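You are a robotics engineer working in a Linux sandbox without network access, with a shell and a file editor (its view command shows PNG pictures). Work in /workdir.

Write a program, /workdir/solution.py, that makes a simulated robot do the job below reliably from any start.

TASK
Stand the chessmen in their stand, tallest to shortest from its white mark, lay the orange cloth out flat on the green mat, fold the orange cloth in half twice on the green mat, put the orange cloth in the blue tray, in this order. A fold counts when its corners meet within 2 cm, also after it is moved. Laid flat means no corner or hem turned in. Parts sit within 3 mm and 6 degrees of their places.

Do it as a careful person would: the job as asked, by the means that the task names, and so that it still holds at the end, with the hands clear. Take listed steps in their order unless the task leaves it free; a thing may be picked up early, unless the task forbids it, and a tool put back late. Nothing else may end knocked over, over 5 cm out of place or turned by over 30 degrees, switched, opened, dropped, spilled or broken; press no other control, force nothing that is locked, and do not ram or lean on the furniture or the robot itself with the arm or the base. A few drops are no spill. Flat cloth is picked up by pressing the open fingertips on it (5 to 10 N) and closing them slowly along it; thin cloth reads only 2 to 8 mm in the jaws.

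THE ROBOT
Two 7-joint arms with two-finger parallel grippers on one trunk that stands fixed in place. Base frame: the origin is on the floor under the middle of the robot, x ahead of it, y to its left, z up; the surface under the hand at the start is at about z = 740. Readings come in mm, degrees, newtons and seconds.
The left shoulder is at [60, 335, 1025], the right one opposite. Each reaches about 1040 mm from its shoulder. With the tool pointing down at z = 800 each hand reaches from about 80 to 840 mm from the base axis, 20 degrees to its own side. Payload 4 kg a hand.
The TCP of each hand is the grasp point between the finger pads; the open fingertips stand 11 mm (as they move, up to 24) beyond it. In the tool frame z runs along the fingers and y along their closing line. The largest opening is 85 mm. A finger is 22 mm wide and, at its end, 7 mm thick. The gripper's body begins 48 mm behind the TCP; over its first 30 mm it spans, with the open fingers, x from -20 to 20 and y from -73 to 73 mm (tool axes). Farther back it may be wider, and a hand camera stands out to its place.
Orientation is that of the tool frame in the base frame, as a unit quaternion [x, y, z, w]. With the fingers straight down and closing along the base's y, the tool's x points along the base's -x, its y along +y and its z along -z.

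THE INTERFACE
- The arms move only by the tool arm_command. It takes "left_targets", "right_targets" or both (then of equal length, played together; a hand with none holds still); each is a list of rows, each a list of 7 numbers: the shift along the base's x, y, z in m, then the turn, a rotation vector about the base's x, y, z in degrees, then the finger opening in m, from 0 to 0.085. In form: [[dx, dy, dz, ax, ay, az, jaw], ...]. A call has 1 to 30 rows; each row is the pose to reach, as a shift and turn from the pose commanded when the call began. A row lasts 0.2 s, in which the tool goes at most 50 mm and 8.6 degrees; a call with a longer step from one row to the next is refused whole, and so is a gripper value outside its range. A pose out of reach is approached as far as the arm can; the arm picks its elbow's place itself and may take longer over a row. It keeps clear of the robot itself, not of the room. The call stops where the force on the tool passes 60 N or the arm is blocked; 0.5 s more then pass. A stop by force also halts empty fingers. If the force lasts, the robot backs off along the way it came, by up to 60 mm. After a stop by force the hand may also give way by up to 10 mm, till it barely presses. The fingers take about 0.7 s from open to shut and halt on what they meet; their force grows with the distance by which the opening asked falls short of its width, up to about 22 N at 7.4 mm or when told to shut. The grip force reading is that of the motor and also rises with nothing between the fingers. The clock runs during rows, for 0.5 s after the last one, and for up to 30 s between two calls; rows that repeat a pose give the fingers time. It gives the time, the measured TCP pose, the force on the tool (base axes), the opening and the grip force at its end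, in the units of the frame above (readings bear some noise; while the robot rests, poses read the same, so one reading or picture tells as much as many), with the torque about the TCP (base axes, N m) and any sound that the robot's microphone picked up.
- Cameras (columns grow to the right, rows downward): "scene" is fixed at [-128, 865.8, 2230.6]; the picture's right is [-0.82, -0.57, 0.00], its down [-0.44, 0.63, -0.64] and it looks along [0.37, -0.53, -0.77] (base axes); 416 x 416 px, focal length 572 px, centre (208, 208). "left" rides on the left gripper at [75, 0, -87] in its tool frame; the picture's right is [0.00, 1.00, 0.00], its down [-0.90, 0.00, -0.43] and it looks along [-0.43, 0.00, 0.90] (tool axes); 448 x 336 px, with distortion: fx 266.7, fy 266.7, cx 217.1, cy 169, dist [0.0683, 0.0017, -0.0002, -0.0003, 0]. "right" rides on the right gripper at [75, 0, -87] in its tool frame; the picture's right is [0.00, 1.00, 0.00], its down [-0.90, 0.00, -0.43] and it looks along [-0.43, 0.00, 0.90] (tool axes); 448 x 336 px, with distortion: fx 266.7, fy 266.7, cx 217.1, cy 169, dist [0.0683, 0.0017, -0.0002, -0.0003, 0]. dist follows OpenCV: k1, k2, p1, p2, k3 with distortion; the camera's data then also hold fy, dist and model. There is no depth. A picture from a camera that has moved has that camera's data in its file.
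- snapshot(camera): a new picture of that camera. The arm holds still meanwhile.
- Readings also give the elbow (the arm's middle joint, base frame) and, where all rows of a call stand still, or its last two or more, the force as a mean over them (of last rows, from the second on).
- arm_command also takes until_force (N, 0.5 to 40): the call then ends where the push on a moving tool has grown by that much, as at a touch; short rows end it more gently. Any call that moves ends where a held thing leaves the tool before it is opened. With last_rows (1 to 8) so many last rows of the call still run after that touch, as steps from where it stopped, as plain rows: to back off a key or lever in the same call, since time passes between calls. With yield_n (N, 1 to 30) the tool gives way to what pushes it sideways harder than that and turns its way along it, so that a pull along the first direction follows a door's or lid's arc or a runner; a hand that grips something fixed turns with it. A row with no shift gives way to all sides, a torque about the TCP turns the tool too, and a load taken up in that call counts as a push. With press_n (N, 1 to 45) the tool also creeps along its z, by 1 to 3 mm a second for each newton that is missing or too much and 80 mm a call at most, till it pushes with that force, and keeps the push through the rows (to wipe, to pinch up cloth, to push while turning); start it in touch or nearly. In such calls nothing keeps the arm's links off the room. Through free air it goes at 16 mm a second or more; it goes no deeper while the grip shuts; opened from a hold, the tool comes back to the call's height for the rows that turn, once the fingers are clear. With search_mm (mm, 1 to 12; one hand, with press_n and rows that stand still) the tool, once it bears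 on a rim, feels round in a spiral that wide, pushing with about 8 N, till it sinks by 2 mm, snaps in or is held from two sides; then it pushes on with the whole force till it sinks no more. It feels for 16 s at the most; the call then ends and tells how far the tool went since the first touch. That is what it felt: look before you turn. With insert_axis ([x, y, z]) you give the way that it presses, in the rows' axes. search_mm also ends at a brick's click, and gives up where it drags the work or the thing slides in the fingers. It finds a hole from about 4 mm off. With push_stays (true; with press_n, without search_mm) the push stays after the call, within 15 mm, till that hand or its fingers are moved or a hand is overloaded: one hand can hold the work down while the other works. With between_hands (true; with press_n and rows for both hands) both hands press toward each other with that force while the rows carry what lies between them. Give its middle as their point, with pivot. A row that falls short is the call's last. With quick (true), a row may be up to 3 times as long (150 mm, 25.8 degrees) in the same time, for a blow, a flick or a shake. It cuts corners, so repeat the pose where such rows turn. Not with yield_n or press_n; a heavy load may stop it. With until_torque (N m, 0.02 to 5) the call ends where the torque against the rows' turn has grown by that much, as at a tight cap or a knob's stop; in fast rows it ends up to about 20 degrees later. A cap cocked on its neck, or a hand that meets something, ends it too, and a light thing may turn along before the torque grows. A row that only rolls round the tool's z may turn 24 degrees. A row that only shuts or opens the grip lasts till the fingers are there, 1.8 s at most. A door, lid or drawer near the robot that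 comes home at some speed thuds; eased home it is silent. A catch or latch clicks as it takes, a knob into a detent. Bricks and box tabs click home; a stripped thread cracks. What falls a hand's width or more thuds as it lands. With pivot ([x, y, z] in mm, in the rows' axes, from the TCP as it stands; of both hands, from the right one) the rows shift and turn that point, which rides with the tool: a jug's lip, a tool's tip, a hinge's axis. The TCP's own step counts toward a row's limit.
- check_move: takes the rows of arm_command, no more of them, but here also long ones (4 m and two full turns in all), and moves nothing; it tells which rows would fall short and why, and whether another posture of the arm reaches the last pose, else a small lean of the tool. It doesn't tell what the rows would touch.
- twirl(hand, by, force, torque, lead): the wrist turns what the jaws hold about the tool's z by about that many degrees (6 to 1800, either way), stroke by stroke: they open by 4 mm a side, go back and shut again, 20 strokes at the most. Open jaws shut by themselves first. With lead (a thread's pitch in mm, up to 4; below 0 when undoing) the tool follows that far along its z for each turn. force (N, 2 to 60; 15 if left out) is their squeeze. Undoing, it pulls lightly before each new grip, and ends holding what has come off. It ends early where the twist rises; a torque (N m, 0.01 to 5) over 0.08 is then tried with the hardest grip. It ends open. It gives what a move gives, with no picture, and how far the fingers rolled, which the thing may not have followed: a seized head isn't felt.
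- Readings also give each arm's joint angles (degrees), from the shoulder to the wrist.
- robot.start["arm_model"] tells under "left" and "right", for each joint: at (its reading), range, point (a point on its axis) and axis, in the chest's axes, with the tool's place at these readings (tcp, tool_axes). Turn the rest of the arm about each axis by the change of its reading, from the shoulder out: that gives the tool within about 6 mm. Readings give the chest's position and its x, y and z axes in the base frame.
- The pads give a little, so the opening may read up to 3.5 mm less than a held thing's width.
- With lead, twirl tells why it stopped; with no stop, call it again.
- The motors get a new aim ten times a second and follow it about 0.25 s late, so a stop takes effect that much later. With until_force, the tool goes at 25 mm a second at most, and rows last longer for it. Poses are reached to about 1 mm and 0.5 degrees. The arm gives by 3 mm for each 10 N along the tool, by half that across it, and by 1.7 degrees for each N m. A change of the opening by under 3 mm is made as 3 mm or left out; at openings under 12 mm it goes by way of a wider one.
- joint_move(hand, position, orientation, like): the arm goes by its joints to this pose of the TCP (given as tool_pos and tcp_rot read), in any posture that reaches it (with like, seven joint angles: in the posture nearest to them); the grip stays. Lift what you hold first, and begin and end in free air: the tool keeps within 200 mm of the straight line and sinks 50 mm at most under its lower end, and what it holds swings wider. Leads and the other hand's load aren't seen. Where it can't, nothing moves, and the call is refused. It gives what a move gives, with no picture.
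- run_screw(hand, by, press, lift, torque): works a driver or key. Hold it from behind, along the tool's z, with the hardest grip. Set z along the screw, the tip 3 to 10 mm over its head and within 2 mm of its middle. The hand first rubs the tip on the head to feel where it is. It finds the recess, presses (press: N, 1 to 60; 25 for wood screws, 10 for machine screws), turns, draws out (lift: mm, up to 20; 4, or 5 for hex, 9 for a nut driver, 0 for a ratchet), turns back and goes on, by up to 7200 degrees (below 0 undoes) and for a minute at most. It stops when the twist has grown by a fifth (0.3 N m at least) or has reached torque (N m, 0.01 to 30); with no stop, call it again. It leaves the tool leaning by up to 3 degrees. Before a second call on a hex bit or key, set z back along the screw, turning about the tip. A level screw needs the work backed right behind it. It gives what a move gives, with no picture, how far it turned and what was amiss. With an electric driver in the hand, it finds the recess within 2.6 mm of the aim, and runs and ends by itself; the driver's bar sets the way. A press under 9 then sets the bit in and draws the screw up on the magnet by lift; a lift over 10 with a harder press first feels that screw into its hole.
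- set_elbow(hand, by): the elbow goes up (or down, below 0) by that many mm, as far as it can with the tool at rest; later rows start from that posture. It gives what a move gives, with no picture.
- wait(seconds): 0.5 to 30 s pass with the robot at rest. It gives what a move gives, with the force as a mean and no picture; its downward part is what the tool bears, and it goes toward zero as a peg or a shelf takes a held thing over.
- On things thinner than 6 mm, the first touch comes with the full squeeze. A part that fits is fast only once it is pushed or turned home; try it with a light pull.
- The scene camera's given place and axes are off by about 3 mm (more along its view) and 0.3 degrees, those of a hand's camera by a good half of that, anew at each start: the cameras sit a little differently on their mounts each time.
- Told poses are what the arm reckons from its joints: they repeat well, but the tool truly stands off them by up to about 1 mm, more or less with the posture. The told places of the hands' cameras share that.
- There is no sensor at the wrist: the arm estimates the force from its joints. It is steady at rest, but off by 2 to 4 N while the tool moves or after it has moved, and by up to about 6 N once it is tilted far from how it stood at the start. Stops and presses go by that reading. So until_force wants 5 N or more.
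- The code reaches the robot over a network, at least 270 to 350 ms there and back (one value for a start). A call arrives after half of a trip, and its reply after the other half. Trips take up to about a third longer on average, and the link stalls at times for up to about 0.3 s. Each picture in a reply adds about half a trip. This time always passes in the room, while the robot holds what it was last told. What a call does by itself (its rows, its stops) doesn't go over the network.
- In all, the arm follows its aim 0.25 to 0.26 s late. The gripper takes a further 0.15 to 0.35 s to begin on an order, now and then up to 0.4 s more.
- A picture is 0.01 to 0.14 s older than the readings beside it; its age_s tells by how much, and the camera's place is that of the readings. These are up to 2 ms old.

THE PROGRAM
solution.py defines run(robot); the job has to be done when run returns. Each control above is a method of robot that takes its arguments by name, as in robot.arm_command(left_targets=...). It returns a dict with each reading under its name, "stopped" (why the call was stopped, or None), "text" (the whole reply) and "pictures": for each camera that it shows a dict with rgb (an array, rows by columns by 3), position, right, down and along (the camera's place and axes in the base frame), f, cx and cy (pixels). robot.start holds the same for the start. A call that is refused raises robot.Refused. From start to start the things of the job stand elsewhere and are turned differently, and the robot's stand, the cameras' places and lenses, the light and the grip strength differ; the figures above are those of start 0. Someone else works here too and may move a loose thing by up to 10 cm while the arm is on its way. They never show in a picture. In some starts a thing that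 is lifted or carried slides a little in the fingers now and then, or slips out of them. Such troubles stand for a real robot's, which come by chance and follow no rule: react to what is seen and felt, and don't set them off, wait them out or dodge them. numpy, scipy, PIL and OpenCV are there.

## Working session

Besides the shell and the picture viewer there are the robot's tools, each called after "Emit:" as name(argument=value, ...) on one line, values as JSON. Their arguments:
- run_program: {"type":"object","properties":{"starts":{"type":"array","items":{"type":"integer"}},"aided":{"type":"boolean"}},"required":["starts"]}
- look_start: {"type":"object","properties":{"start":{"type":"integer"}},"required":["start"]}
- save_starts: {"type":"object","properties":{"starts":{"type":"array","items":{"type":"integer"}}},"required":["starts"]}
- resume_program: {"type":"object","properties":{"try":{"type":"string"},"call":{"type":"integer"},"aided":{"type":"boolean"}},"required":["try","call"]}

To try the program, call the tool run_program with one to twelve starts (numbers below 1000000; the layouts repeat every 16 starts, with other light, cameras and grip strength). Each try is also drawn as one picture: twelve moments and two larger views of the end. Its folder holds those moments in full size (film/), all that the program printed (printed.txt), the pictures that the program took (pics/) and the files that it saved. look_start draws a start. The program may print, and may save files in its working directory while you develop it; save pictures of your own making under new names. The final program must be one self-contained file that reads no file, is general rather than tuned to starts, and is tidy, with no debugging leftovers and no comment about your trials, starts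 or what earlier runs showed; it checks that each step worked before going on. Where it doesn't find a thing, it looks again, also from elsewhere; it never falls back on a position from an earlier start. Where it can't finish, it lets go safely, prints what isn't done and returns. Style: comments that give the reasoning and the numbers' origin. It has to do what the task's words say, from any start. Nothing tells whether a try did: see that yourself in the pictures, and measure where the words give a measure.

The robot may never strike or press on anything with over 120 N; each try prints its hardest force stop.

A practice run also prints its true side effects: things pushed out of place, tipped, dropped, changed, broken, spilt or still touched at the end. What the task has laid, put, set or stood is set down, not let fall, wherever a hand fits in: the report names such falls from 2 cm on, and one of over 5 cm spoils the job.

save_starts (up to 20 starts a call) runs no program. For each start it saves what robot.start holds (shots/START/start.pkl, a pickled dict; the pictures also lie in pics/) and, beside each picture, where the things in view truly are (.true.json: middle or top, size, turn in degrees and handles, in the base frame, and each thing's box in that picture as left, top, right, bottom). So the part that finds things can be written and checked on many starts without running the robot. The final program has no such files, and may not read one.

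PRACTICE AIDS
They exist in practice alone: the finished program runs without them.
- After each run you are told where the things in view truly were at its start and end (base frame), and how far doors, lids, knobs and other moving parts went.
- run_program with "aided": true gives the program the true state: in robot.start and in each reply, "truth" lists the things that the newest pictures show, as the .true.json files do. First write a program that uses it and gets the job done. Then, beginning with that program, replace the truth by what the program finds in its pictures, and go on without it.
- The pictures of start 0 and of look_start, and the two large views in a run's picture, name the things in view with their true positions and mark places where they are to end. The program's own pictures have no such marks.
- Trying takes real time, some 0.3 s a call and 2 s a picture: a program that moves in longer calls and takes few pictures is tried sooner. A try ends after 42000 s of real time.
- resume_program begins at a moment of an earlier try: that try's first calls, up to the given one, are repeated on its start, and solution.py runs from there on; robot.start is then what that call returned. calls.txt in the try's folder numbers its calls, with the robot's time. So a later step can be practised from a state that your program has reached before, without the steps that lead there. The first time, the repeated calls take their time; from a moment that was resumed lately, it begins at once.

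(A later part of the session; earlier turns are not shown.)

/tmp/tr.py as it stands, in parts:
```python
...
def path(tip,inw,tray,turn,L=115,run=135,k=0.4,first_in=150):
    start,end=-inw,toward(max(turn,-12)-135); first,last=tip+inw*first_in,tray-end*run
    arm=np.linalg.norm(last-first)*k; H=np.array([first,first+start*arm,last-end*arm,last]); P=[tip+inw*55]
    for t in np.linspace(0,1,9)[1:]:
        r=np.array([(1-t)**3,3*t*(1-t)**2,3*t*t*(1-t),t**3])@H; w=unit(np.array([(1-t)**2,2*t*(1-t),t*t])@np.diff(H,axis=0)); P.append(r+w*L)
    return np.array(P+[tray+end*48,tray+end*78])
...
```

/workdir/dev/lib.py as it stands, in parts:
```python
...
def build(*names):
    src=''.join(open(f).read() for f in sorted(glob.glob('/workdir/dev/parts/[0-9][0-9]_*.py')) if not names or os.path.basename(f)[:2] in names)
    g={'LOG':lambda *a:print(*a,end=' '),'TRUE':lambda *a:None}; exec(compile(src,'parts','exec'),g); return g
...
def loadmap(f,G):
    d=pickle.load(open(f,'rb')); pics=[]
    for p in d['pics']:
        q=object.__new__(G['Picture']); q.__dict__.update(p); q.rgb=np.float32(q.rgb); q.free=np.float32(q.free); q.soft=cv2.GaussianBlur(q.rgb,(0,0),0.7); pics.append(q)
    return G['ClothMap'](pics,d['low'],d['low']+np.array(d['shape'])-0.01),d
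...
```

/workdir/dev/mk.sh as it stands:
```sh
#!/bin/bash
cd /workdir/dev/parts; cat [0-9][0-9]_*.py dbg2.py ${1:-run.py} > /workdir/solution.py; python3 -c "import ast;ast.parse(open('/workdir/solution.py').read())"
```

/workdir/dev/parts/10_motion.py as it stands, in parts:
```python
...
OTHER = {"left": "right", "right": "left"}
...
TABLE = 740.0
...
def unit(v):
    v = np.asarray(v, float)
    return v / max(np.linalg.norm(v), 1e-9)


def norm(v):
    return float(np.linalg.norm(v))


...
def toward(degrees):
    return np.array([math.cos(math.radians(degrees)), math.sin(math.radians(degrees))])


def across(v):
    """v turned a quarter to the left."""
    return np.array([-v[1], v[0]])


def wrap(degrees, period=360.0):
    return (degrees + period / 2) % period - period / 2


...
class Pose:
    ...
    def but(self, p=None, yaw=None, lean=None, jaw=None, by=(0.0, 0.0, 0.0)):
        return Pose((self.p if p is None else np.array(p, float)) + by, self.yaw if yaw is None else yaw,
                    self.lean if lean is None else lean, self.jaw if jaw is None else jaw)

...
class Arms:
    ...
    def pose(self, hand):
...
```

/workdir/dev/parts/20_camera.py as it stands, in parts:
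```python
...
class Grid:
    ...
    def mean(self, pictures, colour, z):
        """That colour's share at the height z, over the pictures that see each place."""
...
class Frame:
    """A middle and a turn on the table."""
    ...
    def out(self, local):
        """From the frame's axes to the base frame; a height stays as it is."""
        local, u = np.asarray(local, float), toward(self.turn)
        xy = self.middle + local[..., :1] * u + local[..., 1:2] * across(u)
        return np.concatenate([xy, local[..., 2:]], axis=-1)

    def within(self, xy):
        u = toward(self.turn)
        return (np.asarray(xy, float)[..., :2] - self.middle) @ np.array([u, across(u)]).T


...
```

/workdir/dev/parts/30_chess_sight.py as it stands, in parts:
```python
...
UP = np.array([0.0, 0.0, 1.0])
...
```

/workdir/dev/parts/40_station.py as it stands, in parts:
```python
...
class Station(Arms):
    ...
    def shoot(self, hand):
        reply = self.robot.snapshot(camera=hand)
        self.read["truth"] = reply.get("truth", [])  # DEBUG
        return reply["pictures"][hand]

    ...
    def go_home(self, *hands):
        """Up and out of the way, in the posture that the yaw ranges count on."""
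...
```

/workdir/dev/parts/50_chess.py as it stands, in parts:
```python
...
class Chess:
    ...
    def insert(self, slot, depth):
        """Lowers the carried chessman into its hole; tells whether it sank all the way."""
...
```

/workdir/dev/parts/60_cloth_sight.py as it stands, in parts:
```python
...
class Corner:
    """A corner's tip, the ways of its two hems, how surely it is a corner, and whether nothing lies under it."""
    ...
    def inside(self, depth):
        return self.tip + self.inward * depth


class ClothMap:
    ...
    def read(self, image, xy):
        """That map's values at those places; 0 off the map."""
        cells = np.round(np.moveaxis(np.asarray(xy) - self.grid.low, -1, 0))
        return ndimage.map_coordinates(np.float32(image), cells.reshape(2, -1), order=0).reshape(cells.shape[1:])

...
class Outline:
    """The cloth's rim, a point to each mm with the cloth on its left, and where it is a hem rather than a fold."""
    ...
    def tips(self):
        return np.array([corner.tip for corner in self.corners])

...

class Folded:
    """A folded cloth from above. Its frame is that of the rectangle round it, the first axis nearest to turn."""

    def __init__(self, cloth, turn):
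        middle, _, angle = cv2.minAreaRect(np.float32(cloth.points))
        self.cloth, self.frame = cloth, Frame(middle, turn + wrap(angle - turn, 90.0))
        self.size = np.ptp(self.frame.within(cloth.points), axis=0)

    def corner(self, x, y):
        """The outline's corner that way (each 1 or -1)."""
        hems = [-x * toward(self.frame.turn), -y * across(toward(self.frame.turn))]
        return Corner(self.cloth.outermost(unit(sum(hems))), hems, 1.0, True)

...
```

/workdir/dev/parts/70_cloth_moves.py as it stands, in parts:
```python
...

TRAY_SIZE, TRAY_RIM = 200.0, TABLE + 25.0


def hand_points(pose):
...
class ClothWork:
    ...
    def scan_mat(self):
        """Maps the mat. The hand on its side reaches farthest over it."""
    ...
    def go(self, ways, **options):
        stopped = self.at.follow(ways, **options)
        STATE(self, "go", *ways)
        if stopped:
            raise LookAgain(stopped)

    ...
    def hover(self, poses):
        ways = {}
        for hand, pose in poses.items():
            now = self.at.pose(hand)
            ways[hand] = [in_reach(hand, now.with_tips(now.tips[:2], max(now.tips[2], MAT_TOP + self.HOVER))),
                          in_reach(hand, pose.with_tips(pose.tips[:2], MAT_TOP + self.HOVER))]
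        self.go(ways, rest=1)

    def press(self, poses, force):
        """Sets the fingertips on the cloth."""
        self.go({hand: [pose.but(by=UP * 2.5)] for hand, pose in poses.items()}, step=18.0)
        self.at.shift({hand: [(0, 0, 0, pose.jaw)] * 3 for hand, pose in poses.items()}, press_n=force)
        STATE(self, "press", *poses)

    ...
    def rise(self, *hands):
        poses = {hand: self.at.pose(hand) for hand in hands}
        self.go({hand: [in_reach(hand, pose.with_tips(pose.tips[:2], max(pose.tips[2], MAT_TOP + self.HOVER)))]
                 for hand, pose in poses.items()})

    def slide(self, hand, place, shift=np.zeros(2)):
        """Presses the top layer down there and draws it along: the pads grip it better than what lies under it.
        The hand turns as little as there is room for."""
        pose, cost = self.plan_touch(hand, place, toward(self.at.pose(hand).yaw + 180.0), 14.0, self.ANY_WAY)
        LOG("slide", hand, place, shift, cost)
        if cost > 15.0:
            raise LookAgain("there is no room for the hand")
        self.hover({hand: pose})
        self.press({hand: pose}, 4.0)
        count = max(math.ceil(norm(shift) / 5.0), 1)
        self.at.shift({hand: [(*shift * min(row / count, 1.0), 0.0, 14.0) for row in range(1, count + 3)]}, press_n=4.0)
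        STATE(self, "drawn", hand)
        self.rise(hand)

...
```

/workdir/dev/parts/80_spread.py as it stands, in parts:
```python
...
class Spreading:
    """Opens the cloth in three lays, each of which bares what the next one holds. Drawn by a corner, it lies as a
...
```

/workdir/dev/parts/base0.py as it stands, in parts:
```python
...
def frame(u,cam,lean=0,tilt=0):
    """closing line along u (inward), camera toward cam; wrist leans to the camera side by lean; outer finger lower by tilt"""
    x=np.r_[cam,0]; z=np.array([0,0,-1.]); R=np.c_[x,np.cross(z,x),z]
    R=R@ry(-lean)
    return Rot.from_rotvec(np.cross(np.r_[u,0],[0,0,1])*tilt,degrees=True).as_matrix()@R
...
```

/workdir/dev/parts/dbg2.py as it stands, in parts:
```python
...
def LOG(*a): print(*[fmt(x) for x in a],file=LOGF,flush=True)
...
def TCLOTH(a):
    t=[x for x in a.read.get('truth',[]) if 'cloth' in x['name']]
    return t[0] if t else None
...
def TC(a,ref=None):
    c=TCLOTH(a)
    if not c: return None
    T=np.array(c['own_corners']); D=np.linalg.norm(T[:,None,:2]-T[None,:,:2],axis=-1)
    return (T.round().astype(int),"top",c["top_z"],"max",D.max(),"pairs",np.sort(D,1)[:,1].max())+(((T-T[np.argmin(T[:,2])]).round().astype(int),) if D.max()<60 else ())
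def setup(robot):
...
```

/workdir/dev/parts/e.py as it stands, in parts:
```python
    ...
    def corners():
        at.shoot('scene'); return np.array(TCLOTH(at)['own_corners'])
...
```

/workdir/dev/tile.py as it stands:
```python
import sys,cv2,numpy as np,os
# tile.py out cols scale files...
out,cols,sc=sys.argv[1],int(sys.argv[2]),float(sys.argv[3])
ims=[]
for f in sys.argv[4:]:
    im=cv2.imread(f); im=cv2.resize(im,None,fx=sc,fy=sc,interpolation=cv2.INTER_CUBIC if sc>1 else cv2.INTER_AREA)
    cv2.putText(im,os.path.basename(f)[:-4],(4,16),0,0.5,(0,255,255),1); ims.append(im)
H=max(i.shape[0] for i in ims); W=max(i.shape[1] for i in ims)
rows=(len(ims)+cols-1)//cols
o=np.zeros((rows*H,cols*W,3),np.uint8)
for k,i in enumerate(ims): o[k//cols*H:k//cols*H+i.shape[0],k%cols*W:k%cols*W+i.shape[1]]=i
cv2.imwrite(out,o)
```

```bash
cd /workdir && for d in runs/117_* runs/118_* runs/119_*; do echo $d; grep -h "^START\|^SWEEP\|^WAIT\|pressed\|^PRESS\|^[A-Z]* " $d/log.txt | grep -v "^MAP" | cut -c1-150; done; python3 dev/tile.py dev/v.png 3 0.9 runs/117_*/map_*scan.jpg runs/118_*/map_*scan.jpg runs/119_*/map_*scan.jpg
```

```text
runs/117_start121
START t1041 [[658 -89 754] [375 -69 756] [368 209 745] [638 176 771]] 771.00
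  go t1051 l [646 183 863] y43 l0 F [-0.1 0.4 0.2] w14.3
  go t1053 l [646 183 771] y43 l0 F [-0.1 1.1 0.4] w14.3
  press t1054 l [646 183 770] y43 l0 F [-1.8 1.2 4.7] w14.3
 pressed [-3.2 -1. 4.1] 746.07
  go t1058 l [653 190 861] y43 l0 F [-1.4 1.8 -1. ] w14.3
IRON k3 d45 F4 n6 s10 t1058 [[657 -89 755] [375 -69 756] [369 209 745] [640 177 765]] 765.00
  go t1061 l [662 197 862] y43 l0 F [-0.4 0.4 -0.3] w14.3
  go t1064 l [662 197 771] y43 l0 F [-2.3 -0.5 -1.8] w14.3
  press t1066 l [662 197 768] y43 l0 F [-3.4 1.3 3.6] w14.3
 pressed [-5.7 -1.6 4.3] 743.80
  go t1069 l [666 200 860] y43 l0 F [-0.3 0.9 -1.2] w14.3
IRON k3 d24 F4 n4 s5 t1069 [[657 -89 755] [375 -69 756] [369 209 745] [640 177 765]] 765.00
  go t1072 l [671 205 863] y43 l0 F [-1.1 1.3 0. ] w14.3
  go t1074 l [670 205 770] y43 l0 F [-1.8 0.6 -0.5] w14.3
  press t1076 l [670 205 768] y43 l0 F [-2.7 1.2 4.1] w14.3
 pressed [-2.7 1. 4.3] 743.93
  go t1079 l [670 205 860] y43 l0 F [-1.2 0.1 -0.6] w14.3
IRON k3 d12 F4 n4 s0 t1079 [[657 -89 755] [375 -69 756] [369 209 745] [640 177 765]] 765.00
  go t1082 l [671 205 863] y43 l0 F [-0.8 -0.1 -1.3] w14.3
  go t1085 l [671 205 770] y43 l0 F [-0.9 1.5 -0.4] w14.3
  press t1086 l [671 205 768] y43 l0 F [-4.4 0.7 9.8] w14.3
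 pressed [-4.5 -0.5 24.2] 743.83
  go t1093 l [670 206 845] y43 l0 F [-0.8 1.2 -1.1] w14.3
IRON k3 d12 F25 n25 s0 t1093 [[657 -89 755] [375 -69 756] [369 209 745] [640 177 765]] 765.00
  go t1096 l [658 193 863] y43 l0 F [-0.7 1.2 -0.4] w14.3
  go t1099 l [657 193 771] y43 l0 F [0. 0.5 -0.5] w14.3
  press t1102 l [658 192 769] y43 l0 F [-5.7 2.4 11.1] w13.9
 pressed [-9.1 3.3 24.1] 744.97
  go t1109 l [657 192 845] y43 l0 F [0.5 1.2 -1.1] w13.3
 > stopped in row 3 (left hand): the held thing left the tool; the commanded pose is now the measured one
runs/118_start121
START t1041 [[658 -89 754] [375 -69 756] [368 209 745] [638 176 771]] 771.00
  go t1050 l [617 156 863] y133 l0 F [-1.1 0. -1. ] w14.3
 swept [-0.5 0.2 -0.2] 747.21
 pressed [-3.1 1.2 6.4] 745.61
  go t1058 l [660 197 859] y133 l0 F [-1. 0.9 -0.9] w14.3
SWEEP k3 85-25 h3.5 F5 n4 t1058 [[684 -62 754] [402 -40 756] [402 242 745] [678 215 774]] 774.00
  go t1061 l [645 184 863] y133 l0 F [0. 0.2 0.1] w14.3
 swept [-6.5 -3.9 8.3] 744.92
 pressed [-4. -2.5 4.3] 744.90
  go t1070 l [695 231 862] y133 l0 F [-0.1 1.2 -1. ] w13.3
SWEEP k3 85-15 h3.0 F5 n4 t1070 [[728 -20 746] [446 4 756] [448 285 741] [697 257 781]] 781.00
  go t1073 l [678 239 863] y135 l0 F [-0.9 1. -1.3] w13.3
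 swept [-35.1 -18. 16.9] 746.23
 pressed [-34.7 -16.5 24.9] 745.46
  go t1086 l [727 288 852] y135 l0 F [-1.1 -0.1 -0.5] w14.3
SWEEP k3 85-15 h3.0 F25 n25 t1086 [[770 34 747] [488 50 756] [496 290 741] [714 286 817]] 817.00
  go t1089 l [734 307 863] y136 l0 F [-1.5 0. -0.7] w14.3
 swept [-9.8 -0.2 5.2] 795.54
 pressed [-9.8 -0.2 5.2] 795.54
  go t1095 l [729 316 862] y135 l1 F [-0.6 0.1 -2.1] w14.3
 > stops so far: 2, the hardest at 71 N
SWEEP k3 60-0 h2.0 F0 n0 t1095 [[769 34 748] [488 50 756] [496 290 741] [712 285 814]] 814.00
WAIT t1095 [[769 34 748] [488 50 756] [496 290 741] [712 285 814]] 814.00
  go t1140 r [484 46 864] y-44 l0 F [-1.4 1.2 -1.4] w13.9
 > stops so far: 2, the hardest at 71 N
 swept [-0.4 2. -0.6] 746.41
 pressed [-1.7 0.4 5.6] 744.11
  go t1149 r [440 0 861] y-44 l0 F [0.2 1. -0.4] w13.9
 > stops so far: 2, the hardest at 71 N
SWEEP k1 85-20 h3.0 F5 n4 t1149 [[769 34 748] [481 44 753] [496 290 741] [712 285 813]] 813.00
  go t1152 r [483 47 863] y-44 l0 F [-0.3 0.7 -1.4] w13.9
 > stops so far: 2, the hardest at 71 N
 swept [-0.6 1.8 -0.9] 747.47
 pressed [-6.2 -4.4 24.7] 744.01
  go t1165 r [439 0 850] y-44 l0 F [-1. 1.3 -1.4] w14.3
 > stops so far: 2, the hardest at 71 N
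SWEEP k1 85-20 h3.0 F25 n25 t1165 [[769 34 748] [482 42 753] [496 290 741] [712 285 813]] 813.00
  go t1168 r [467 27 863] y-44 l0 F [-1.6 1.5 -1.1] w14.3
 > stops so far: 2, the hardest at 71 N
 swept [-1.1 2.4 -1. ] 745.83
 pressed [-1.1 2.4 -1. ] 745.83
  go t1174 r [427 -16 864] y-43 l0 F [-1.5 1.9 -2.6] w14.3
 > stops so far: 2, the hardest at 71 N
SWEEP k1 60-0 h2.0 F0 n0 t1174 [[769 34 748] [482 42 753] [496 290 741] [712 285 813]] 813.00
  go t1184 l [385 69 943] y-0 l0 F [-0.8 0.6 -1.3] w84.9
 > stops so far: 2, the hardest at 71 N
  go t1186 l [522 71 945] y0 l0 F [-1.5 1.2 -1.1] w84.9
 > stops so far: 2, the hardest at 71 N
  go t1189 l [659 70 943] y0 l0 F [-1.1 1.1 0.7] w84.9
 > stops so far: 2, the hardest at 71 N
runs/119_start121
START t1041 [[658 -89 754] [375 -69 756] [368 209 745] [638 176 771]] 771.00
  go t1050 r [459 10 862] y28 l0 F [-1.2 1.8 -1.4] w13.9
  go t1052 r [459 9 770] y28 l0 F [-0.8 1.6 -0.7] w13.9
  press t1054 r [460 9 770] y28 l0 F [-1.9 -0.8 9.6] w14.3
  go t1057 r [459 9 858] y28 l0 F [-0.8 1.5 -1.6] w13.9
WAIT t1063 [[658 -89 754] [375 -69 756] [368 209 745] [638 176 771]] 771.00
  go t1071 l [554 98 862] y223 l0 F [-0.7 2. -0.8] w13.9
  go t1074 l [554 98 771] y223 l0 F [-0.3 0.5 -0.1] w13.9
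  press t1075 l [554 97 769] y223 l0 F [-3.8 1.7 7.7] w13.9
  go t1079 r [396 -49 863] y-47 l0 F [-0.2 1.7 -1.1] w13.9
 swept [0.2 1.3 -1.4] 747.05
 pressed t1086 [[658 -89 754] [368 -80 754] [368 209 745] [638 176 771]] 771.00
  go t1088 r [349 -93 860] y-47 l0 F [-1.3 0.2 -2. ] w13.9
SWEEP k1 85-20 h3.0 F5 n4 t1088 [[658 -89 754] [368 -80 754] [368 209 745] [638 176 771]] 771.00
  go t1091 r [399 -50 864] y-47 l0 F [-1.1 0.7 -2.3] w13.9
 swept [-0.8 1.1 -1.2] 746.80
 pressed t1102 [[657 -89 754] [366 -81 753] [368 209 745] [638 176 771]] 771.00
  go t1104 r [351 -96 853] y-47 l0 F [-1. 0.6 -2.4] w14.3
SWEEP k1 85-20 h3.0 F25 n25 t1104 [[657 -89 754] [366 -81 753] [368 209 745] [638 176 771]] 771.00
  go t1107 r [380 -67 863] y-47 l0 F [-1.4 2.1 -2. ] w14.3
 swept [6.7 7.1 11.4] 745.00
 pressed t1112 [[626 -97 755] [333 -109 744] [358 182 745] [631 170 771]] 771.00
  go t1115 r [334 -110 834] y-46 l0 F [-1.5 1.5 -1.9] w13.3
 > stopped in row 3 (right hand): the held thing left the tool; the commanded pose is now the measured one
  go t1116 r [334 -110 863] y-46 l0 F [-1.2 2. -2.1] w13.3
SWEEP k1 60-0 h2.0 F0 n0 t1116 [[644 -94 753] [374 -41 754] [361 193 745] [632 172 771]] 771.00
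  go t1118 l [554 97 863] y223 l0 F [-1.1 0.2 -1.7] w13.9
  go t1125 l [554 97 863] y223 l0 F [-1.2 0.9 -1.5] w13.9
  go t1133 l [659 71 944] y0 l0 F [0.2 1.4 -0.8] w85.2
  go t1136 l [522 71 945] y-0 l0 F [-0.8 1.1 -0.7] w85.2
  go t1138 l [385 70 944] y-0 l0 F [0.3 0.3 -1.2] w85.2[ WARN:0@0.011] global loadsave.cpp:275 findDecoder imread_('runs/117_*/map_*scan.jpg'): can't open/read file: check file path/integrity
Traceback (most recent call last):
  File "/workdir/dev/tile.py", line 6, in <module>
    im=cv2.imread(f); im=cv2.resize(im,None,fx=sc,fy=sc,interpolation=cv2.INTER_CUBIC if sc>1 else cv2.INTER_AREA)
                         ~~~~~~~~~~^^^^^^^^^^^^^^^^^^^^^^^^^^^^^^^^^^^^^^^^^^^^^^^^^^^^^^^^^^^^^^^^^^^^^^^^^^^^^^^
cv2.error: OpenCV(4.12.0) /io/opencv/modules/imgproc/src/resize.cpp:4208: error: (-215:Assertion failed) !ssize.empty() in function 'resize'
```

View /workdir/dev/v.png

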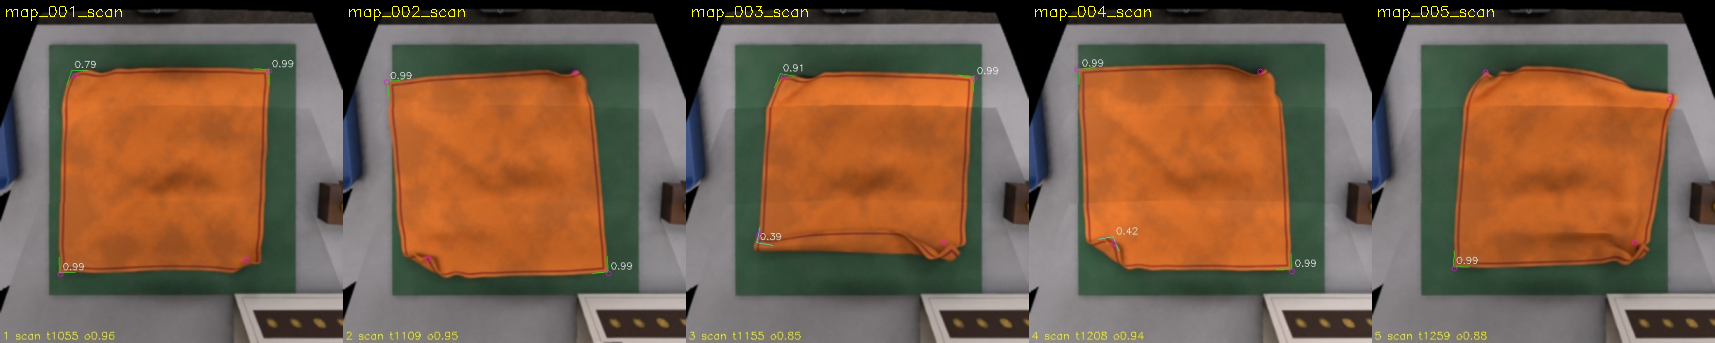

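```bash
cd /workdir && cat dev/parts/r3.py; cat > dev/sq.py <<'EOF'
import sys; sys.path.insert(0,'/workdir/dev')
from lib import *
G=build(); out=[]
for d in sys.argv[2:]:
    try: L=open(d+'/log.txt').read().split('\n')
    except: continue
    for l in L:
        m=re.match(r'MAP (\d+) scan t\d+ open ([\d.]+)',l)
        if m and float(m.group(2))>0.84:
            f='%s/map_%03d_scan.pkl'%(d,int(m.group(1)))
            if not os.path.exists(f): continue
            cm,D=loadmap(f,G)
            if D['truth'] is None: continue
            o=G['Outline'](cm)
            out.append(dict(f=f,points=o.points,hem=o.hem,ways=o.ways,open=cm.openness,mat=D['mat'],truth=D['truth'],corners=[(c.tip,c.score,c.free) for c in cm.corners()]))
pickle.dump(out,open(sys.argv[1],'wb')); print(len(out))
EOF
time python3 dev/sq.py dev/sq.pkl runs/09* runs/10* runs/11[0-6]* runs/12*
```

```text
def run(robot):
    at,w=setup(robot); f=Folding(w)
    half=f.look_at(Frame(at.mat.out((-40.0,-7.0)),0.0))
    try:
        p=f.twice(half); C=p.corner(1,-1); yaw=f.scoop(C)
        h0=heading(-C.inward); c=at.pose('right').tips[:2]+C.inward*100
        def st(h,r=115): return w.carrying('right',c+toward(h)*r,40.0,yaw+h-h0,toward(h)*30)
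        w.carry({'right':[st(h0,140)]},step=10.0); c=c+toward(h0)*25
        for k,step in enumerate((20.0,6.0,6.0)):
            w.carry({'right':[st(h0-30*k-a) for a in (10,20,30)]},step=step,rest=1); at.shoot('right')
            T=np.array(TCLOTH(at)['own_corners'])[:,:2].mean(axis=0); t=at.pose('right').tips[:2]
            LOG('PIVOT',h0-30*k-30,heading(t-T),norm(t-T),T,TC(at)[3:])
    except LookAgain as why: print(why); LOG('FAILED',why)
173
real	1m29.882s
user	1m17.467s
sys	0m9.310s
```

```bash
cd /workdir && cat > dev/sq2.py <<'EOF'
import sys; sys.path.insert(0,'/workdir/dev')
from lib import *
G=build(); globals().update({k:G[k] for k in('Frame','wrap','unit','norm','across','toward','heading')})
R=pickle.load(open('dev/sq.pkl','rb'))
def fit(points,lo,hi):
    mid,_,ang=cv2.minAreaRect(np.float32(points)); fr=Frame(mid,wrap(ang,90.0)); P=fr.within(points); tips=[]
    for s in ((1,1),(-1,1),(-1,-1),(1,-1)):
        q=P*s
        a=q[(q[:,0]>90)&(q[:,1]>147-hi)&(q[:,1]<147-lo)]; b=q[(q[:,1]>90)&(q[:,0]>147-hi)&(q[:,0]<147-lo)]
        if min(len(a),len(b))<10: return None
        k,c=np.polyfit(a[:,1],a[:,0],1); m,d=np.polyfit(b[:,0],b[:,1],1)
        tips.append(fr.out(np.linalg.solve([[1,-k],[-m,1]],[c,d])*s))
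    return np.array(tips)
if __name__=='__main__':
  for lo,hi in ((45,250),(50,150),(55,200)):
    E=[]
    for r in R:
        if r['open']<0.93: continue
        t=fit(r['points'],lo,hi); T=np.array(r['truth']['own_corners'])
        for p in t:
            k=np.argmin(np.linalg.norm(T[:,:2]-p,axis=1)); inw=unit(t.mean(0)-p)
            if k%2==0 and T[k,2]<748: E.append(((T[k,:2]-p)@inw,(T[k,:2]-p)@across(inw),((r['points']-p)@inw).min()))
    E=np.array(E); print(lo,hi,len(E),np.percentile(E,[5,25,50,75,95],axis=0).T)
  for r in R:
    t=fit(r['points'],50,150); T=np.array(r['truth']['own_corners'])
    if t is None or '116_' not in r['f']: continue
    s=[]
    for p in t:
        k=np.argmin(np.linalg.norm(T[:,:2]-p,axis=1)); inw=unit(t.mean(0)-p)
        sc=max([c[1] for c in r['corners'] if norm(c[0]-p)<25]+[0])
        s.append('%3.0f/%3.0f z%2.0f s%1.0f'%(((r['points']-p)@inw).min(),(T[k,:2]-p)@inw,T[k,2]-745,min(sc*10,9)))
    sides=np.linalg.norm(t-np.roll(t,1,0),axis=1); far=np.linalg.norm(r['points'][:,None]-t,axis=-1).min(1)>55
    print(r['f'][14:17],r['f'][23:25],'%.2f'%r['open'],' | '.join(s),'%.0f'%sides.min(),(~r['hem']&far).sum(),(~r['hem']).sum(),r['truth']['top_z']-745)
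EOF
python3 dev/sq2.py
```

```text
45 250 230 [[-6.8 -4.2 -2.  -0.   3. ]
 [-5.2 -2.2  0.4  2.9  6.1]
 [-0.6  1.   2.3  3.5  6.1]]
50 150 230 [[-5.1 -3.2 -1.5  0.1  2.6]
 [-4.7 -2.   0.5  2.7  5.8]
 [ 0.2  1.5  2.8  4.   5.7]]
55 200 230 [[-5.7 -3.8 -2.   0.1  2.5]
 [-4.8 -2.   0.3  2.7  5.7]
 [-0.2  1.5  2.3  3.7  5.6]]
111 07 0.97   6/  2 z 1 s9 |   2/  0 z 6 s9 |   2/ -1 z 0 s9 |  -2/  2 z13 s9 284 0 0 16.0
111 08 0.98   6/  2 z 1 s9 |   1/ -1 z 6 s9 |   2/ -1 z 0 s9 |   3/ -1 z 0 s9 288 0 0 6.0
111 23 0.95   6/  7 z14 s9 |  -8/-11 z 3 s0 |   5/  4 z16 s9 |   3/  2 z 5 s9 269 0 29 17.0
111 24 0.97  -2/ -4 z 7 s9 |  -3/ -5 z 1 s9 |   4/  2 z 3 s9 |   4/  1 z 0 s9 271 0 0 12.0
111 25 0.98  -2/ -6 z 4 s9 |  -1/ -4 z 0 s9 |   3/  1 z 2 s9 |   5/  1 z 0 s9 280 0 0 9.0
112 05 1.00   1/  1 z 7 s9 |   3/  3 z 0 s9 |  -1/ -2 z 0 s9 |   3/  0 z 0 s9 288 0 0 9.0
112 06 1.01   0/ -1 z 8 s9 |   2/  2 z 0 s9 |   1/ -1 z 0 s9 |   4/  0 z 0 s9 295 0 0 8.0
113 11 0.93  -8/ -7 z 4 s0 |   8/  4 z 0 s9 |   6/  3 z 0 s9 |   1/  7 z19 s6 269 0 45 19.0
113 12 0.97   8/ 14 z13 s9 |   6/  3 z 5 s9 |   4/  0 z 0 s9 |  -1/  3 z12 s9 285 0 0 13.0
113 13 0.98   8/ 12 z10 s8 |   3/ -1 z 0 s9 |   2/ -0 z 0 s9 |   3/ -0 z 1 s9 288 0 0 10.0
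113 21 0.95  10/ 23 z22 s9 |  20/ 31 z20 s0 |   1/ -4 z 0 s9 |  -0/ -3 z 0 s9 287 0 18 22.0
113 22 0.98   3/  0 z 8 s9 |  14/ 12 z 0 s4 |   7/  4 z 0 s9 |   4/  7 z13 s9 287 0 14 18.0
113 23 0.98  18/ 37 z12 s0 |   3/ -1 z 0 s9 |   5/  2 z 0 s9 |   3/  6 z11 s9 285 0 26 12.0
113 24 0.97   1/  4 z14 s9 |  17/ 15 z 0 s0 |   4/  0 z 0 s9 |   4/  7 z12 s9 283 0 14 17.0
113 25 0.92   6/ 22 z12 s0 |   4/ -1 z 0 s9 |   6/  2 z 0 s9 |   8/  9 z 8 s9 247 0 29 21.0
113 26 0.99   2/  1 z10 s9 |  14/ 13 z 0 s0 |   4/ -0 z 0 s9 |   5/  9 z12 s9 282 0 13 15.0
113 27 0.94  12/ 22 z21 s8 |   4/ -1 z 0 s9 |   1/  4 z22 s5 |   3/  2 z 4 s9 264 0 0 28.0
113 28 0.96   3/  0 z 4 s9 |   3/  1 z 9 s9 |  19/ 19 z 0 s6 |   2/  1 z 0 s9 276 0 23 12.0
113 29 0.98   5/  1 z 0 s9 |  11/ 12 z20 s0 |   3/  3 z12 s9 |  19/ 31 z21 s0 288 0 24 21.0
113 30 0.94   6/  4 z 0 s9 |   1/ -2 z 8 s9 |  20/ 20 z 0 s7 |   2/ 16 z 0 s0 265 10 89 18.0
113 31 0.95   0/ -5 z 0 s9 |   8/  6 z14 s9 |  -0/ -4 z 1 s9 |  27/ 35 z15 s0 284 6 29 15.0
113 32 0.97  13/ 10 z 0 s5 |   2/ -2 z 5 s9 |  21/ 22 z 0 s0 |   4/  1 z 0 s9 286 0 22 15.0
113 33 0.93  -1/ 21 z21 s0 |   5/  2 z 4 s9 |  24/ 28 z15 s0 |   9/  5 z 0 s9 265 0 29 21.0
115 12 0.97   4/  5 z 6 s9 |   4/ 20 z 0 s0 |   4/  2 z 9 s9 |   3/  3 z 7 s9 276 33 106 27.0
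115 13 0.96   3/ 10 z19 s9 |   3/  0 z 1 s9 |  13/ 15 z25 s0 |   5/  2 z 0 s9 284 0 11 25.0
115 14 0.99   3/  1 z 3 s9 |   8/  6 z 0 s0 |   2/ -1 z 6 s9 |   8/  4 z 0 s8 289 0 17 15.0
115 15 0.99   8/ 17 z24 s9 |   1/  0 z10 s9 |   4/  4 z15 s5 |   4/ -0 z 0 s9 289 0 0 24.0
115 16 0.99   2/ -0 z 0 s9 |  10/  7 z 0 s0 |   4/  1 z 8 s9 |   6/  3 z 0 s9 290 0 14 15.0
115 17 0.99   6/ 12 z20 s9 |   6/  3 z10 s4 |   6/  4 z14 s6 |   4/ -0 z 0 s9 291 0 29 20.0
115 18 0.99   1/  2 z 6 s9 |  10/  8 z 0 s0 |   4/  1 z 8 s9 |   5/  2 z 0 s9 290 0 10 15.0
115 19 0.99   8/ 16 z22 s9 |   3/  2 z 9 s9 |   4/  4 z14 s6 |   4/  1 z 0 s9 293 0 10 22.0
115 20 0.99   4/  1 z 0 s9 |   9/  7 z 0 s0 |   2/ -1 z 7 s9 |   5/  2 z 0 s9 289 0 13 15.0
115 21 0.98   3/ -0 z 0 s9 |  13/ 14 z20 s8 |   5/  3 z 3 s9 |   7/ 12 z17 s9 291 0 0 20.0
115 22 1.00   1/ -2 z 1 s9 |   7/  7 z13 s9 |   4/  0 z 2 s9 |   5/  8 z12 s9 293 0 0 13.0
116 15 0.94   3/ -1 z 0 s9 |   4/ -0 z 0 s9 |   2/ -5 z 1 s9 |  10/ 16 z18 s6 282 0 0 24.0
116 16 0.97   2/  2 z11 s9 |   3/ -3 z 0 s9 |  11/  7 z 0 s6 |   3/ -2 z 4 s6 287 0 0 12.0
116 17 0.95   2/ -3 z 1 s9 |   2/ -1 z 0 s9 |   4/ -2 z 0 s9 |  13/ 18 z14 s4 283 0 0 14.0
116 18 0.98   2/  5 z14 s9 |   3/ -2 z 0 s9 |  12/  8 z 0 s0 |   5/  1 z 3 s9 290 0 18 14.0
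116 19 0.98   6/  8 z12 s9 |   5/ -1 z 0 s9 |  14/ 14 z16 s6 |   1/ -3 z 2 s9 292 0 0 16.0
116 20 0.98   4/  3 z 8 s9 |   2/ -4 z 0 s9 |   8/  5 z 8 s9 |   1/ -3 z 2 s9 291 0 0 8.0
117 05 0.98   6/  5 z11 s9 |   4/  2 z 3 s9 |   3/  2 z 0 s9 |   4/  0 z 0 s9 287 0 0 11.0
117 06 0.99   3/  1 z 8 s9 |   4/  1 z 2 s9 |   2/  1 z 0 s9 |   1/ -3 z 0 s9 290 0 0 8.0
117 07 1.00   4/ -1 z 0 s9 |   4/ -0 z 0 s9 |   1/  1 z 3 s9 |   0/  1 z 8 s9 294 0 0 9.0
117 08 1.01   4/ -1 z 0 s9 |   3/ -1 z 0 s9 |   0/  1 z 2 s9 |  -0/ -0 z 6 s9 294 0 0 6.0
118 05 0.96   4/  6 z 9 s9 |   0/ -1 z 0 s9 |   3/ -3 z 0 s9 |   7/  0 z 0 s9 282 0 0 10.0
118 06 0.97   2/  4 z 9 s9 |   1/  1 z 0 s9 |   3/ -3 z 0 s9 |   5/ -2 z 0 s9 288 0 0 9.0
118 13 0.95   4/ -1 z 0 s9 |   2/  3 z14 s9 |   2/ -3 z 0 s9 |   3/  8 z16 s9 282 0 0 16.0
118 14 0.95   5/  1 z 0 s9 |   1/ -1 z 0 s9 |   7/  4 z 4 s9 |   6/ -1 z 0 s9 270 0 0 16.0
118 15 0.96   5/  0 z 0 s9 |   2/ -0 z 0 s9 |   5/  1 z 3 s9 |   5/ -3 z 0 s9 277 0 0 14.0
118 16 0.98   1/ -4 z 0 s9 |   4/  2 z 0 s9 |   1/ -5 z 0 s9 |  12/ 12 z10 s8 286 0 0 15.0
118 17 0.92 -11/  8 z29 s0 |   1/ -1 z 0 s9 |  12/ 10 z 0 s5 |   6/ -2 z 0 s9 256 0 52 29.0
118 18 0.92 -21/  6 z29 s0 |   1/ -1 z 0 s9 |  11/ 10 z 0 s9 |   8/ -2 z 0 s8 255 0 69 29.0
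118 19 0.99   1/ -4 z 0 s9 |   3/  3 z 0 s9 |   1/ -4 z 0 s9 |   8/ 10 z11 s8 288 0 0 13.0
118 20 0.99   1/ -4 z 0 s9 |   3/  2 z 0 s9 |   1/ -4 z 0 s9 |   4/  7 z11 s9 291 0 0 11.0
120 21 0.86 -13/ 59 z 1 s0 |  -0/ -3 z 0 s9 |   4/ -3 z-3 s9 |   6/  4 z 4 s0 218 99 229 23.0
120 22 0.98   2/ -4 z 2 s9 |   4/  2 z 3 s9 |  -0/ -4 z 0 s9 |  -1/ -0 z12 s9 285 0 0 12.0
120 23 0.99   0/ -6 z 1 s9 |   3/  1 z 3 s9 |   1/ -2 z 0 s9 |   2/ -1 z 7 s9 290 0 0 8.0
121 16 0.92   1/ -5 z 0 s9 |   6/  7 z12 s8 |   3/ -3 z-1 s9 |  -3/  5 z22 s8 258 19 25 22.0
121 17 0.96  26/ 35 z23 s0 |   0/ -3 z 0 s9 |   7/  3 z 0 s9 |   1/ -4 z10 s9 288 1 36 23.0
121 18 0.96   1/ -5 z 0 s9 |  12/ 14 z12 s8 |   0/ -5 z 0 s9 |   2/  5 z22 s0 278 0 47 22.0
121 19 0.89  26/ 38 z20 s0 |   1/ 11 z 0 s0 |   4/ 16 z 0 s0 |   1/ -2 z12 s9 264 183 347 20.0
121 20 0.94  14/ 35 z30 s0 |   2/ -1 z 1 s9 |  16/ 17 z11 s8 |   5/ -0 z 3 s9 282 0 39 30.0
121 21 0.95   3/ -2 z 1 s9 |  10/ 20 z 0 s0 |   5/  2 z 6 s9 |  27/ 31 z24 s0 282 0 95 24.0
121 22 0.95  13/ 27 z26 s0 |   3/  1 z 0 s9 |  12/ 12 z11 s8 |   5/  2 z 9 s9 286 0 34 26.0
121 23 0.92   3/ -2 z 1 s9 |  14/ 19 z 0 s0 |   7/  3 z 6 s9 |  18/ 33 z23 s0 264 7 58 23.0
121 24 0.98   9/ 18 z24 s9 |   3/ -0 z 0 s9 |  16/ 17 z11 s4 |   4/ -1 z 5 s9 290 0 0 24.0
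121 25 0.93   3/ -3 z 0 s9 |  17/ 17 z 0 s5 |   3/ -1 z 2 s9 |  23/ 24 z21 s0 266 7 16 24.0
121 27 0.95   5/ 16 z 0 s0 |  10/  9 z 0 s5 |   1/ -3 z 2 s9 |   8/  7 z 6 s9 281 0 69 19.0
121 28 0.87   1/ -3 z 5 s9 |   4/ 25 z33 s0 |   0/ 12 z12 s0 |   8/ 13 z20 s9 257 179 276 33.0
121 29 0.98   6/  2 z 0 s9 |   4/  2 z 0 s9 |  11/  9 z 0 s8 |   0/ -4 z 6 s9 288 0 0 15.0
121 30 0.99   6/  2 z 0 s9 |   3/  0 z 0 s9 |  10/  6 z 0 s9 |   1/ -4 z 6 s9 290 0 0 12.0
121 31 0.97   3/ -4 z 0 s9 |  11/ 17 z11 s0 |   3/ -2 z 0 s9 |   6/  8 z17 s9 288 0 9 17.0
121 32 0.94  -1/ -5 z16 s7 |   6/  4 z 0 s9 |   4/ -1 z 0 s9 |  14/  9 z 0 s7 280 0 0 22.0
121 33 0.91  -5/ 14 z24 s0 |   4/ -0 z 0 s9 |  11/ 10 z17 s9 |   6/ -1 z 0 s9 251 0 36 24.0
121 34 0.94   4/ -1 z 4 s9 |  14/ 15 z 0 s6 |   3/ -2 z 0 s9 |  14/ 10 z 0 s6 269 0 12 16.0
121 35 0.95   6/ 17 z22 s4 |   3/ -1 z 0 s9 |  21/ 22 z26 s0 |   2/ -4 z 4 s9 278 0 16 26.0
121 36 0.95  18/ 13 z 0 s4 |   4/  3 z 9 s9 |  15/ 13 z 0 s3 |   6/ -1 z 0 s9 279 0 24 17.0
122 05 0.87   5/ 13 z20 s9 |   4/ -1 z 0 s9 |   7/  7 z 0 s0 |   1/  0 z 0 s0 262 0 57 21.0
122 06 0.96   2/  0 z12 s9 |   6/ -1 z 0 s9 |   3/ -0 z15 s9 |   3/ -3 z 1 s9 283 0 0 15.0
122 07 0.98   1/ -3 z 4 s9 |   2/ -4 z 3 s9 |   1/ -3 z10 s9 |   1/ -4 z 2 s9 288 0 0 10.0
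124 10 0.87  -2/ 18 z 4 s5 |   4/ -2 z 0 s9 |   2/  3 z16 s9 |   2/ 18 z 8 s5 258 175 297 17.0
124 11 0.97   5/  3 z 2 s9 |   5/ -1 z 0 s9 |   5/ -1 z 0 s9 |   2/  4 z 2 s9 286 0 0 10.0
124 12 0.99   5/  1 z 1 s9 |   5/ -1 z 0 s9 |   3/ -1 z 0 s9 |  -1/ -0 z 3 s9 289 0 0 5.0
125 05 0.99   9/  5 z 2 s9 |   4/  1 z 0 s9 |  -2/ -2 z 2 s9 |  -3/ -4 z 7 s9 287 0 0 14.0
125 06 1.00   5/ -0 z 0 s9 |   3/  0 z 0 s9 |  -2/ -1 z 2 s9 |   0/ -2 z 2 s9 291 0 0 9.0
125 16 0.96   5/ -0 z 6 s9 |   2/  1 z 8 s9 |   4/  4 z 5 s0 |   8/  7 z 0 s9 289 0 36 12.0
125 17 0.95  -4/-13 z 5 s9 |   7/  7 z12 s9 |   2/  1 z 0 s9 |   2/  4 z11 s9 276 0 0 15.0
125 18 0.94  14/  8 z 0 s9 |   4/  2 z 7 s9 |   3/  4 z 2 s9 |  -2/ -5 z 1 s9 283 0 0 15.0
125 19 0.95  -4/-14 z 5 s9 |  12/ 14 z22 s8 |   4/  3 z 0 s9 |   1/  3 z 9 s9 272 0 0 22.0
125 21 1.00   3/ -2 z 2 s9 |  15/ 19 z24 s8 |   2/  1 z 0 s9 |   2/  4 z 7 s9 294 0 0 24.0
125 22 1.01   2/ -3 z 2 s9 |   6/  7 z16 s9 |   1/  0 z 0 s9 |   4/  4 z 4 s9 293 0 0 16.0
```

```bash
cd /workdir && python3 dev/sm.py runs/11[0-2]_* runs/116_* | grep -o "^== [0-9_a-z]*\|F1 [-0-9, ]*\|F2 [-0-9, ]*\|TRAY [0-9]* [-0-9, ]*\|C w[0-9.]*\|FAILED.\{12\}" | grep -v "TRAY \[" | tr '\n' ' ' | sed 's/== /\n/g' | cut -c1-330
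```

```text
110_start58 C w2.9 F2 18 0,0,0 -3,6,1 5,15,2 10,15,4  TRAY 12 0,0,0 -1,7,2 3,10,3 5,11,4  
111_start58 C w1.9 F2 23 0,0,0 -4,5,1 16,16,3 17,10,5  FAILED the second  
112_start102 F1 0,4 -3,3  C w4.3 F2 16 0,0,0 -1,4,1 9,13,3 8,13,5  TRAY 12 0,0,0 2,4,1 10,6,4 5,6,5  
112_start103 F1 1,-4 -3,-5  C w1.8 F2 24 0,0,0 -4,-24,0 3,-10,1 -7,-20,7  FAILED the packet  
112_start105 F1 1,-4 -2,-5  FAILED the fingers 
112_start106 F1 -1,2 -1,0  C w3.9 F2 17 0,0,0 0,4,1 10,14,1 9,14,5  TRAY 12 0,0,0 0,6,1 7,10,2 1,5,5  
112_start107 F1 2,9 0,1  C w1.9 F2 24 0,0,0 -5,-4,0 15,-17,0 14,-6,1  FAILED the packet  
112_start109 F1 5,7 -1,4  C w2.1 F2 53 0,0,0 8,1,0 17,41,0 -1,-9,0  FAILED the second  
112_start110 F1 -1,0 1,0  C w2.9 F2 17 0,0,0 3,7,0 7,15,1 8,12,3  FAILED the packet  
112_start111 
112_start96 F1 -2,-4 1,-5  C w4.4 F2 12 0,0,0 0,3,1 5,11,1 5,4,4  TRAY 14 0,0,0 0,-7,0 0,7,1 1,4,3  
112_start97 F1 -1,5 0,3  C w4.8 F2 17 0,0,0 -1,8,1 7,15,2 7,14,3  TRAY 13 0,0,0 -5,7,1 -1,11,2 -1,13,4  
112_start98 F1 0,0 1,1  C w2.9 F2 19 0,0,0 0,9,1 9,16,2 11,16,4  TRAY 19 0,0,0 -1,10,1 5,17,2 5,18,3  
112_start99 F1 1,-4 1,-4  C w3.3 F2 21 0,0,0 8,16,0 1,8,1 15,15,4  TRAY 16 0,0,0 4,5,1 11,11,2 13,9,4  
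116_start111 F1 -1,5 -2,6  C w2.8 F2 22 0,0,0 2,20,0 2,19,2 -10,1,10  FAILED the second  F1 -1,-6 -1,-11  C w3.2 F2 11 0,0,0 -2,5,2 -8,8,3 -4,0,5  TRAY 17 0,0,0 -4,-11,0 -2,6,1 3,-2,4  
116_start112 F1 -1,-2 0,-2  C w5.1 F2 8 0,0,0 -5,6,2 -8,2,2 -4,1,5  TRAY 8 0,0,0 1,6,2 -1,8,3 2,7,6  
116_start113 F1 -3,6 -15,20  C w6.5 F2 22 0,0,0 -6,5,2 9,-11,3 -7,4,8  TRAY 28 0,0,0 -2,7,2 14,-7,3 -14,-12,6  FAILED the cloth d 
116_start115 F1 -3,-8 3,-6  C w2.9 F2 15 0,0,0 -6,3,2 -13,8,3 -4,1,19  TRAY 11 0,0,0 -2,3,2 -8,8,4 -3,1,18  
116_start116 F1 8,6 -1,5  C w2.0 F2 38 0,0,0 -31,22,2 -26,26,3 -30,23,5  TRAY 10 0,0,0 -6,8,3 -4,9,5 -5,9,8  
116_start117 F1 0,0 -1,-1  C w5.2 F2 13 0,0,0 2,11,2 -5,9,3 -6,1,4  TRAY 11 0,0,0 0,11,1 -4,9,3 -1,1,5  
116_start118 F1 -1,1 -1,-1  C w4.4 F2 15 0,0,0 -10,3,1 -15,-3,1 -1,0,6  FAILED the top lay F1 -2,-3 0,-3  C w5.2 F2 11 0,0,0 1,3,6 -9,6,8 -5,3,9  TRAY 15 0,0,0 3,3,7 -5,8,9 -10,-5,9  
116_start120 F1 0,-2 2,-6  C w5.5 F2 16 0,0,0 4,9,0 0,11,1 10,13,8  TRAY 8 0,0,0 1,6,0 -4,6,2 3,3,9  
116_start121 
116_start122 F1 0,1 2,0  C w5.9 F2 11 0,0,0 -8,2,1 -8,8,5 -5,5,12  TRAY 6 0,0,0 -1,4,2 -4,5,4 -1,5,12  
116_start124 F1 2,-5 0,-8  C w4.5 F2 20 0,0,0 -5,19,0 4,20,0 1,15,3  TRAY 14 0,0,0 -2,14,0 5,13,0 2,11,3  
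116_start125 F1 -1,4 2,6  C w2.7 F2 11 0,0,0 -7,9,2 -3,9,9 -7,8,9  FAILED the top lay F1 -2,-4 4,-8  C w2.4 F2 16 0,0,0 -3,14,0 -5,15,4 7,8,22  TRAY 19 0,0,0 4,15,0 4,19,6 11,14,17  
```

```bash
cd /workdir && cp -r dev/parts dev/parts_bak_0102b && python3 - <<'EOF'
import re
p='dev/parts/60_cloth_sight.py'; s=open(p).read()
s=s.replace('''class Folded:
''','''class Sheet:
    """The square that the hems of a nearly flat cloth mark out, whether or not its corners lie in their places.
    Its corners are the far left, near left, near right and far right one."""

    def __init__(self, outline):
        middle, _, angle = cv2.minAreaRect(np.float32(outline.points))
        frame, self.corners = Frame(middle, wrap(angle, 90.0)), []
        for signs in ((1, 1), (-1, 1), (-1, -1), (1, -1)):
            # A curled corner bends its hems over 50 mm: each is fitted from there to its middle.
            points = frame.within(outline.points) * signs
            (a, b), (c, d) = [np.polyfit(*hem[(hem[:, 0] > 0) & (hem[:, 0] < 97.0) & (hem[:, 1] > 0)].T, 1)
                              for hem in (points, points[:, ::-1])]
            tip = frame.out(np.linalg.solve([[-a, 1.0], [1.0, -c]], [b, d]) * signs)
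            hems = [-signs[0] * toward(frame.turn), -signs[1] * across(toward(frame.turn))]
            self.corners.append(Corner(tip, hems, 1.0, True))
        self.tips = np.array([corner.tip for corner in self.corners])
        self.sides = np.linalg.norm(np.roll(self.tips, -1, axis=0) - self.tips, axis=1)
        self.missing = np.array([((outline.points - corner.tip) @ corner.inward).min() for corner in self.corners])
        apart = np.linalg.norm(outline.points[:, None] - self.tips, axis=-1).min(axis=1)
        self.turned_in = (~outline.hem & (apart > 55.0)).sum()         # mm of rim that are a fold, not a hem


class Folded:
''')
open(p,'w').write(s)
p='dev/parts/70_cloth_moves.py'; s=open(p).read()
s=s.replace('''    def slide(self, hand, place, shift=np.zeros(2)):
        """Presses the top layer down there and draws it along: the pads grip it better than what lies under it.
        The hand turns as little as there is room for."""
''','''    def slide(self, hand, place, shift, sweep=0.0):
        """Presses the top layer down there and draws it along: the pads grip it better than what lies under it.
        Before that, the fingertips sweep so many mm that way, just over the cloth, to lay over what stands up.
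        The hand turns as little as there is room for."""
''').replace('''        self.hover({hand: pose})
        self.press({hand: pose}, 4.0)
''','''        start = pose.but(by=(*unit(shift) * -sweep, 0.0))
        self.hover({hand: start})
        self.go({hand: [start.but(by=UP * SWEEP_H)]}, step=20.0)
        self.go({hand: [pose.but(by=UP * SWEEP_H)]}, step=12.0, rest=1)
        self.press({hand: pose}, 4.0)
''').replace("TRAY_SIZE, TRAY_RIM = 200.0, TABLE + 25.0\n","TRAY_SIZE, TRAY_RIM = 200.0, TABLE + 25.0\nSWEEP_H = 10.0\n")
open(p,'w').write(s)
EOF
cat > dev/parts/e17.py <<'EOF'
def run(robot):
    global SWEEP_H
    at,w=setup(robot); s=Spreading(w)
    def corners():
        at.shoot('scene'); return np.array(TCLOTH(at)['own_corners'])
    def look(tag):
        sh=Sheet(Outline(w.scan_mat())); LOG('RESULT',tag,sh.missing,sh.sides,sh.turned_in,TC(at)[:3]); return sh
    sh=look('start')
    for SWEEP_H,depth in ((11.0,24.0),(7.0,16.0)):
        for hand,k in (('left',0),('right',2)):
            at.go_home(OTHER[hand]); c=sh.corners[k]
            try: w.slide(hand,c.inside(depth),-c.inward*5,55.0)
            except LookAgain as e: LOG('LOOK',e); w.rise(hand)
            LOG('RESULT',k,corners().round().astype(int))
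        sh=look((SWEEP_H,depth))
EOF
bash dev/mk.sh e17.py
```

```text
(no output)
```

Emit:
resume_program(try="116_start121", call=462, aided=true)

```text
start 121: the program ran to its end; ended at 1151 s after 65 calls; force stops 0; side effects: none; picture: runs/123_start121/film.png
truly, at the start (base frame, mm): walnut display stand middle [566.0, 415.0, 750.0], turned -94.0 degrees; brass king middle [338.0, 311.0, 780.0], turned -101.0 degrees; brass queen middle [385.0, 500.0, 775.0], turned 99.0 degrees; brass bishop middle [388.0, 269.0, 770.0], turned -130.0 degrees; brass rook middle [436.0, 280.0, 765.0], turned 137.0 degrees; brass pawn middle [430.0, 342.0, 761.0], turned -76.0 degrees; brass pawn middle [488.0, 267.0, 761.0], turned -26.0 degrees; orange cloth middle [706.0, -273.0, 758.0], its own corners [[673.0, -188.0, 741.0], [610.0, -253.0, 754.0], [790.0, -327.0, 741.0], [776.0, -209.0, 745.0]], 29% lying open; green mat top [512.0, 70.0, 744.0], turned 90.0 degrees; blue tray top [437.0, -259.0, 744.0], turned 95.0 degrees; blue tray middle [437.0, -259.0, 752.0], turned -85.0 degrees; chessmen leaflet middle [786.0, 370.0, 873.0], turned -90.0 degrees
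truly, at the end (base frame, mm): walnut display stand middle [566.0, 415.0, 750.0], turned -94.0 degrees; brass king middle [573.0, 520.0, 792.0], turned -96.0 degrees; brass queen middle [570.0, 478.0, 787.0], turned 108.0 degrees; brass bishop middle [568.0, 436.0, 782.0], turned -113.0 degrees; brass rook middle [565.0, 394.0, 777.0], turned 153.0 degrees; brass pawn middle [562.0, 352.0, 773.0], turned -64.0 degrees; brass pawn middle [559.0, 310.0, 773.0], turned -19.0 degrees; orange cloth middle [526.0, 69.0, 745.0], its own corners [[666.0, -81.0, 754.0], [376.0, -66.0, 753.0], [384.0, 223.0, 745.0], [672.0, 204.0, 767.0]], 100% lying open; green mat top [512.0, 70.0, 744.0], turned 90.0 degrees; blue tray top [437.0, -259.0, 744.0], turned 95.0 degrees; blue tray middle [437.0, -259.0, 752.0], turned -85.0 degrees; chessmen leaflet middle [786.0, 370.0, 873.0], turned -90.0 degrees
```

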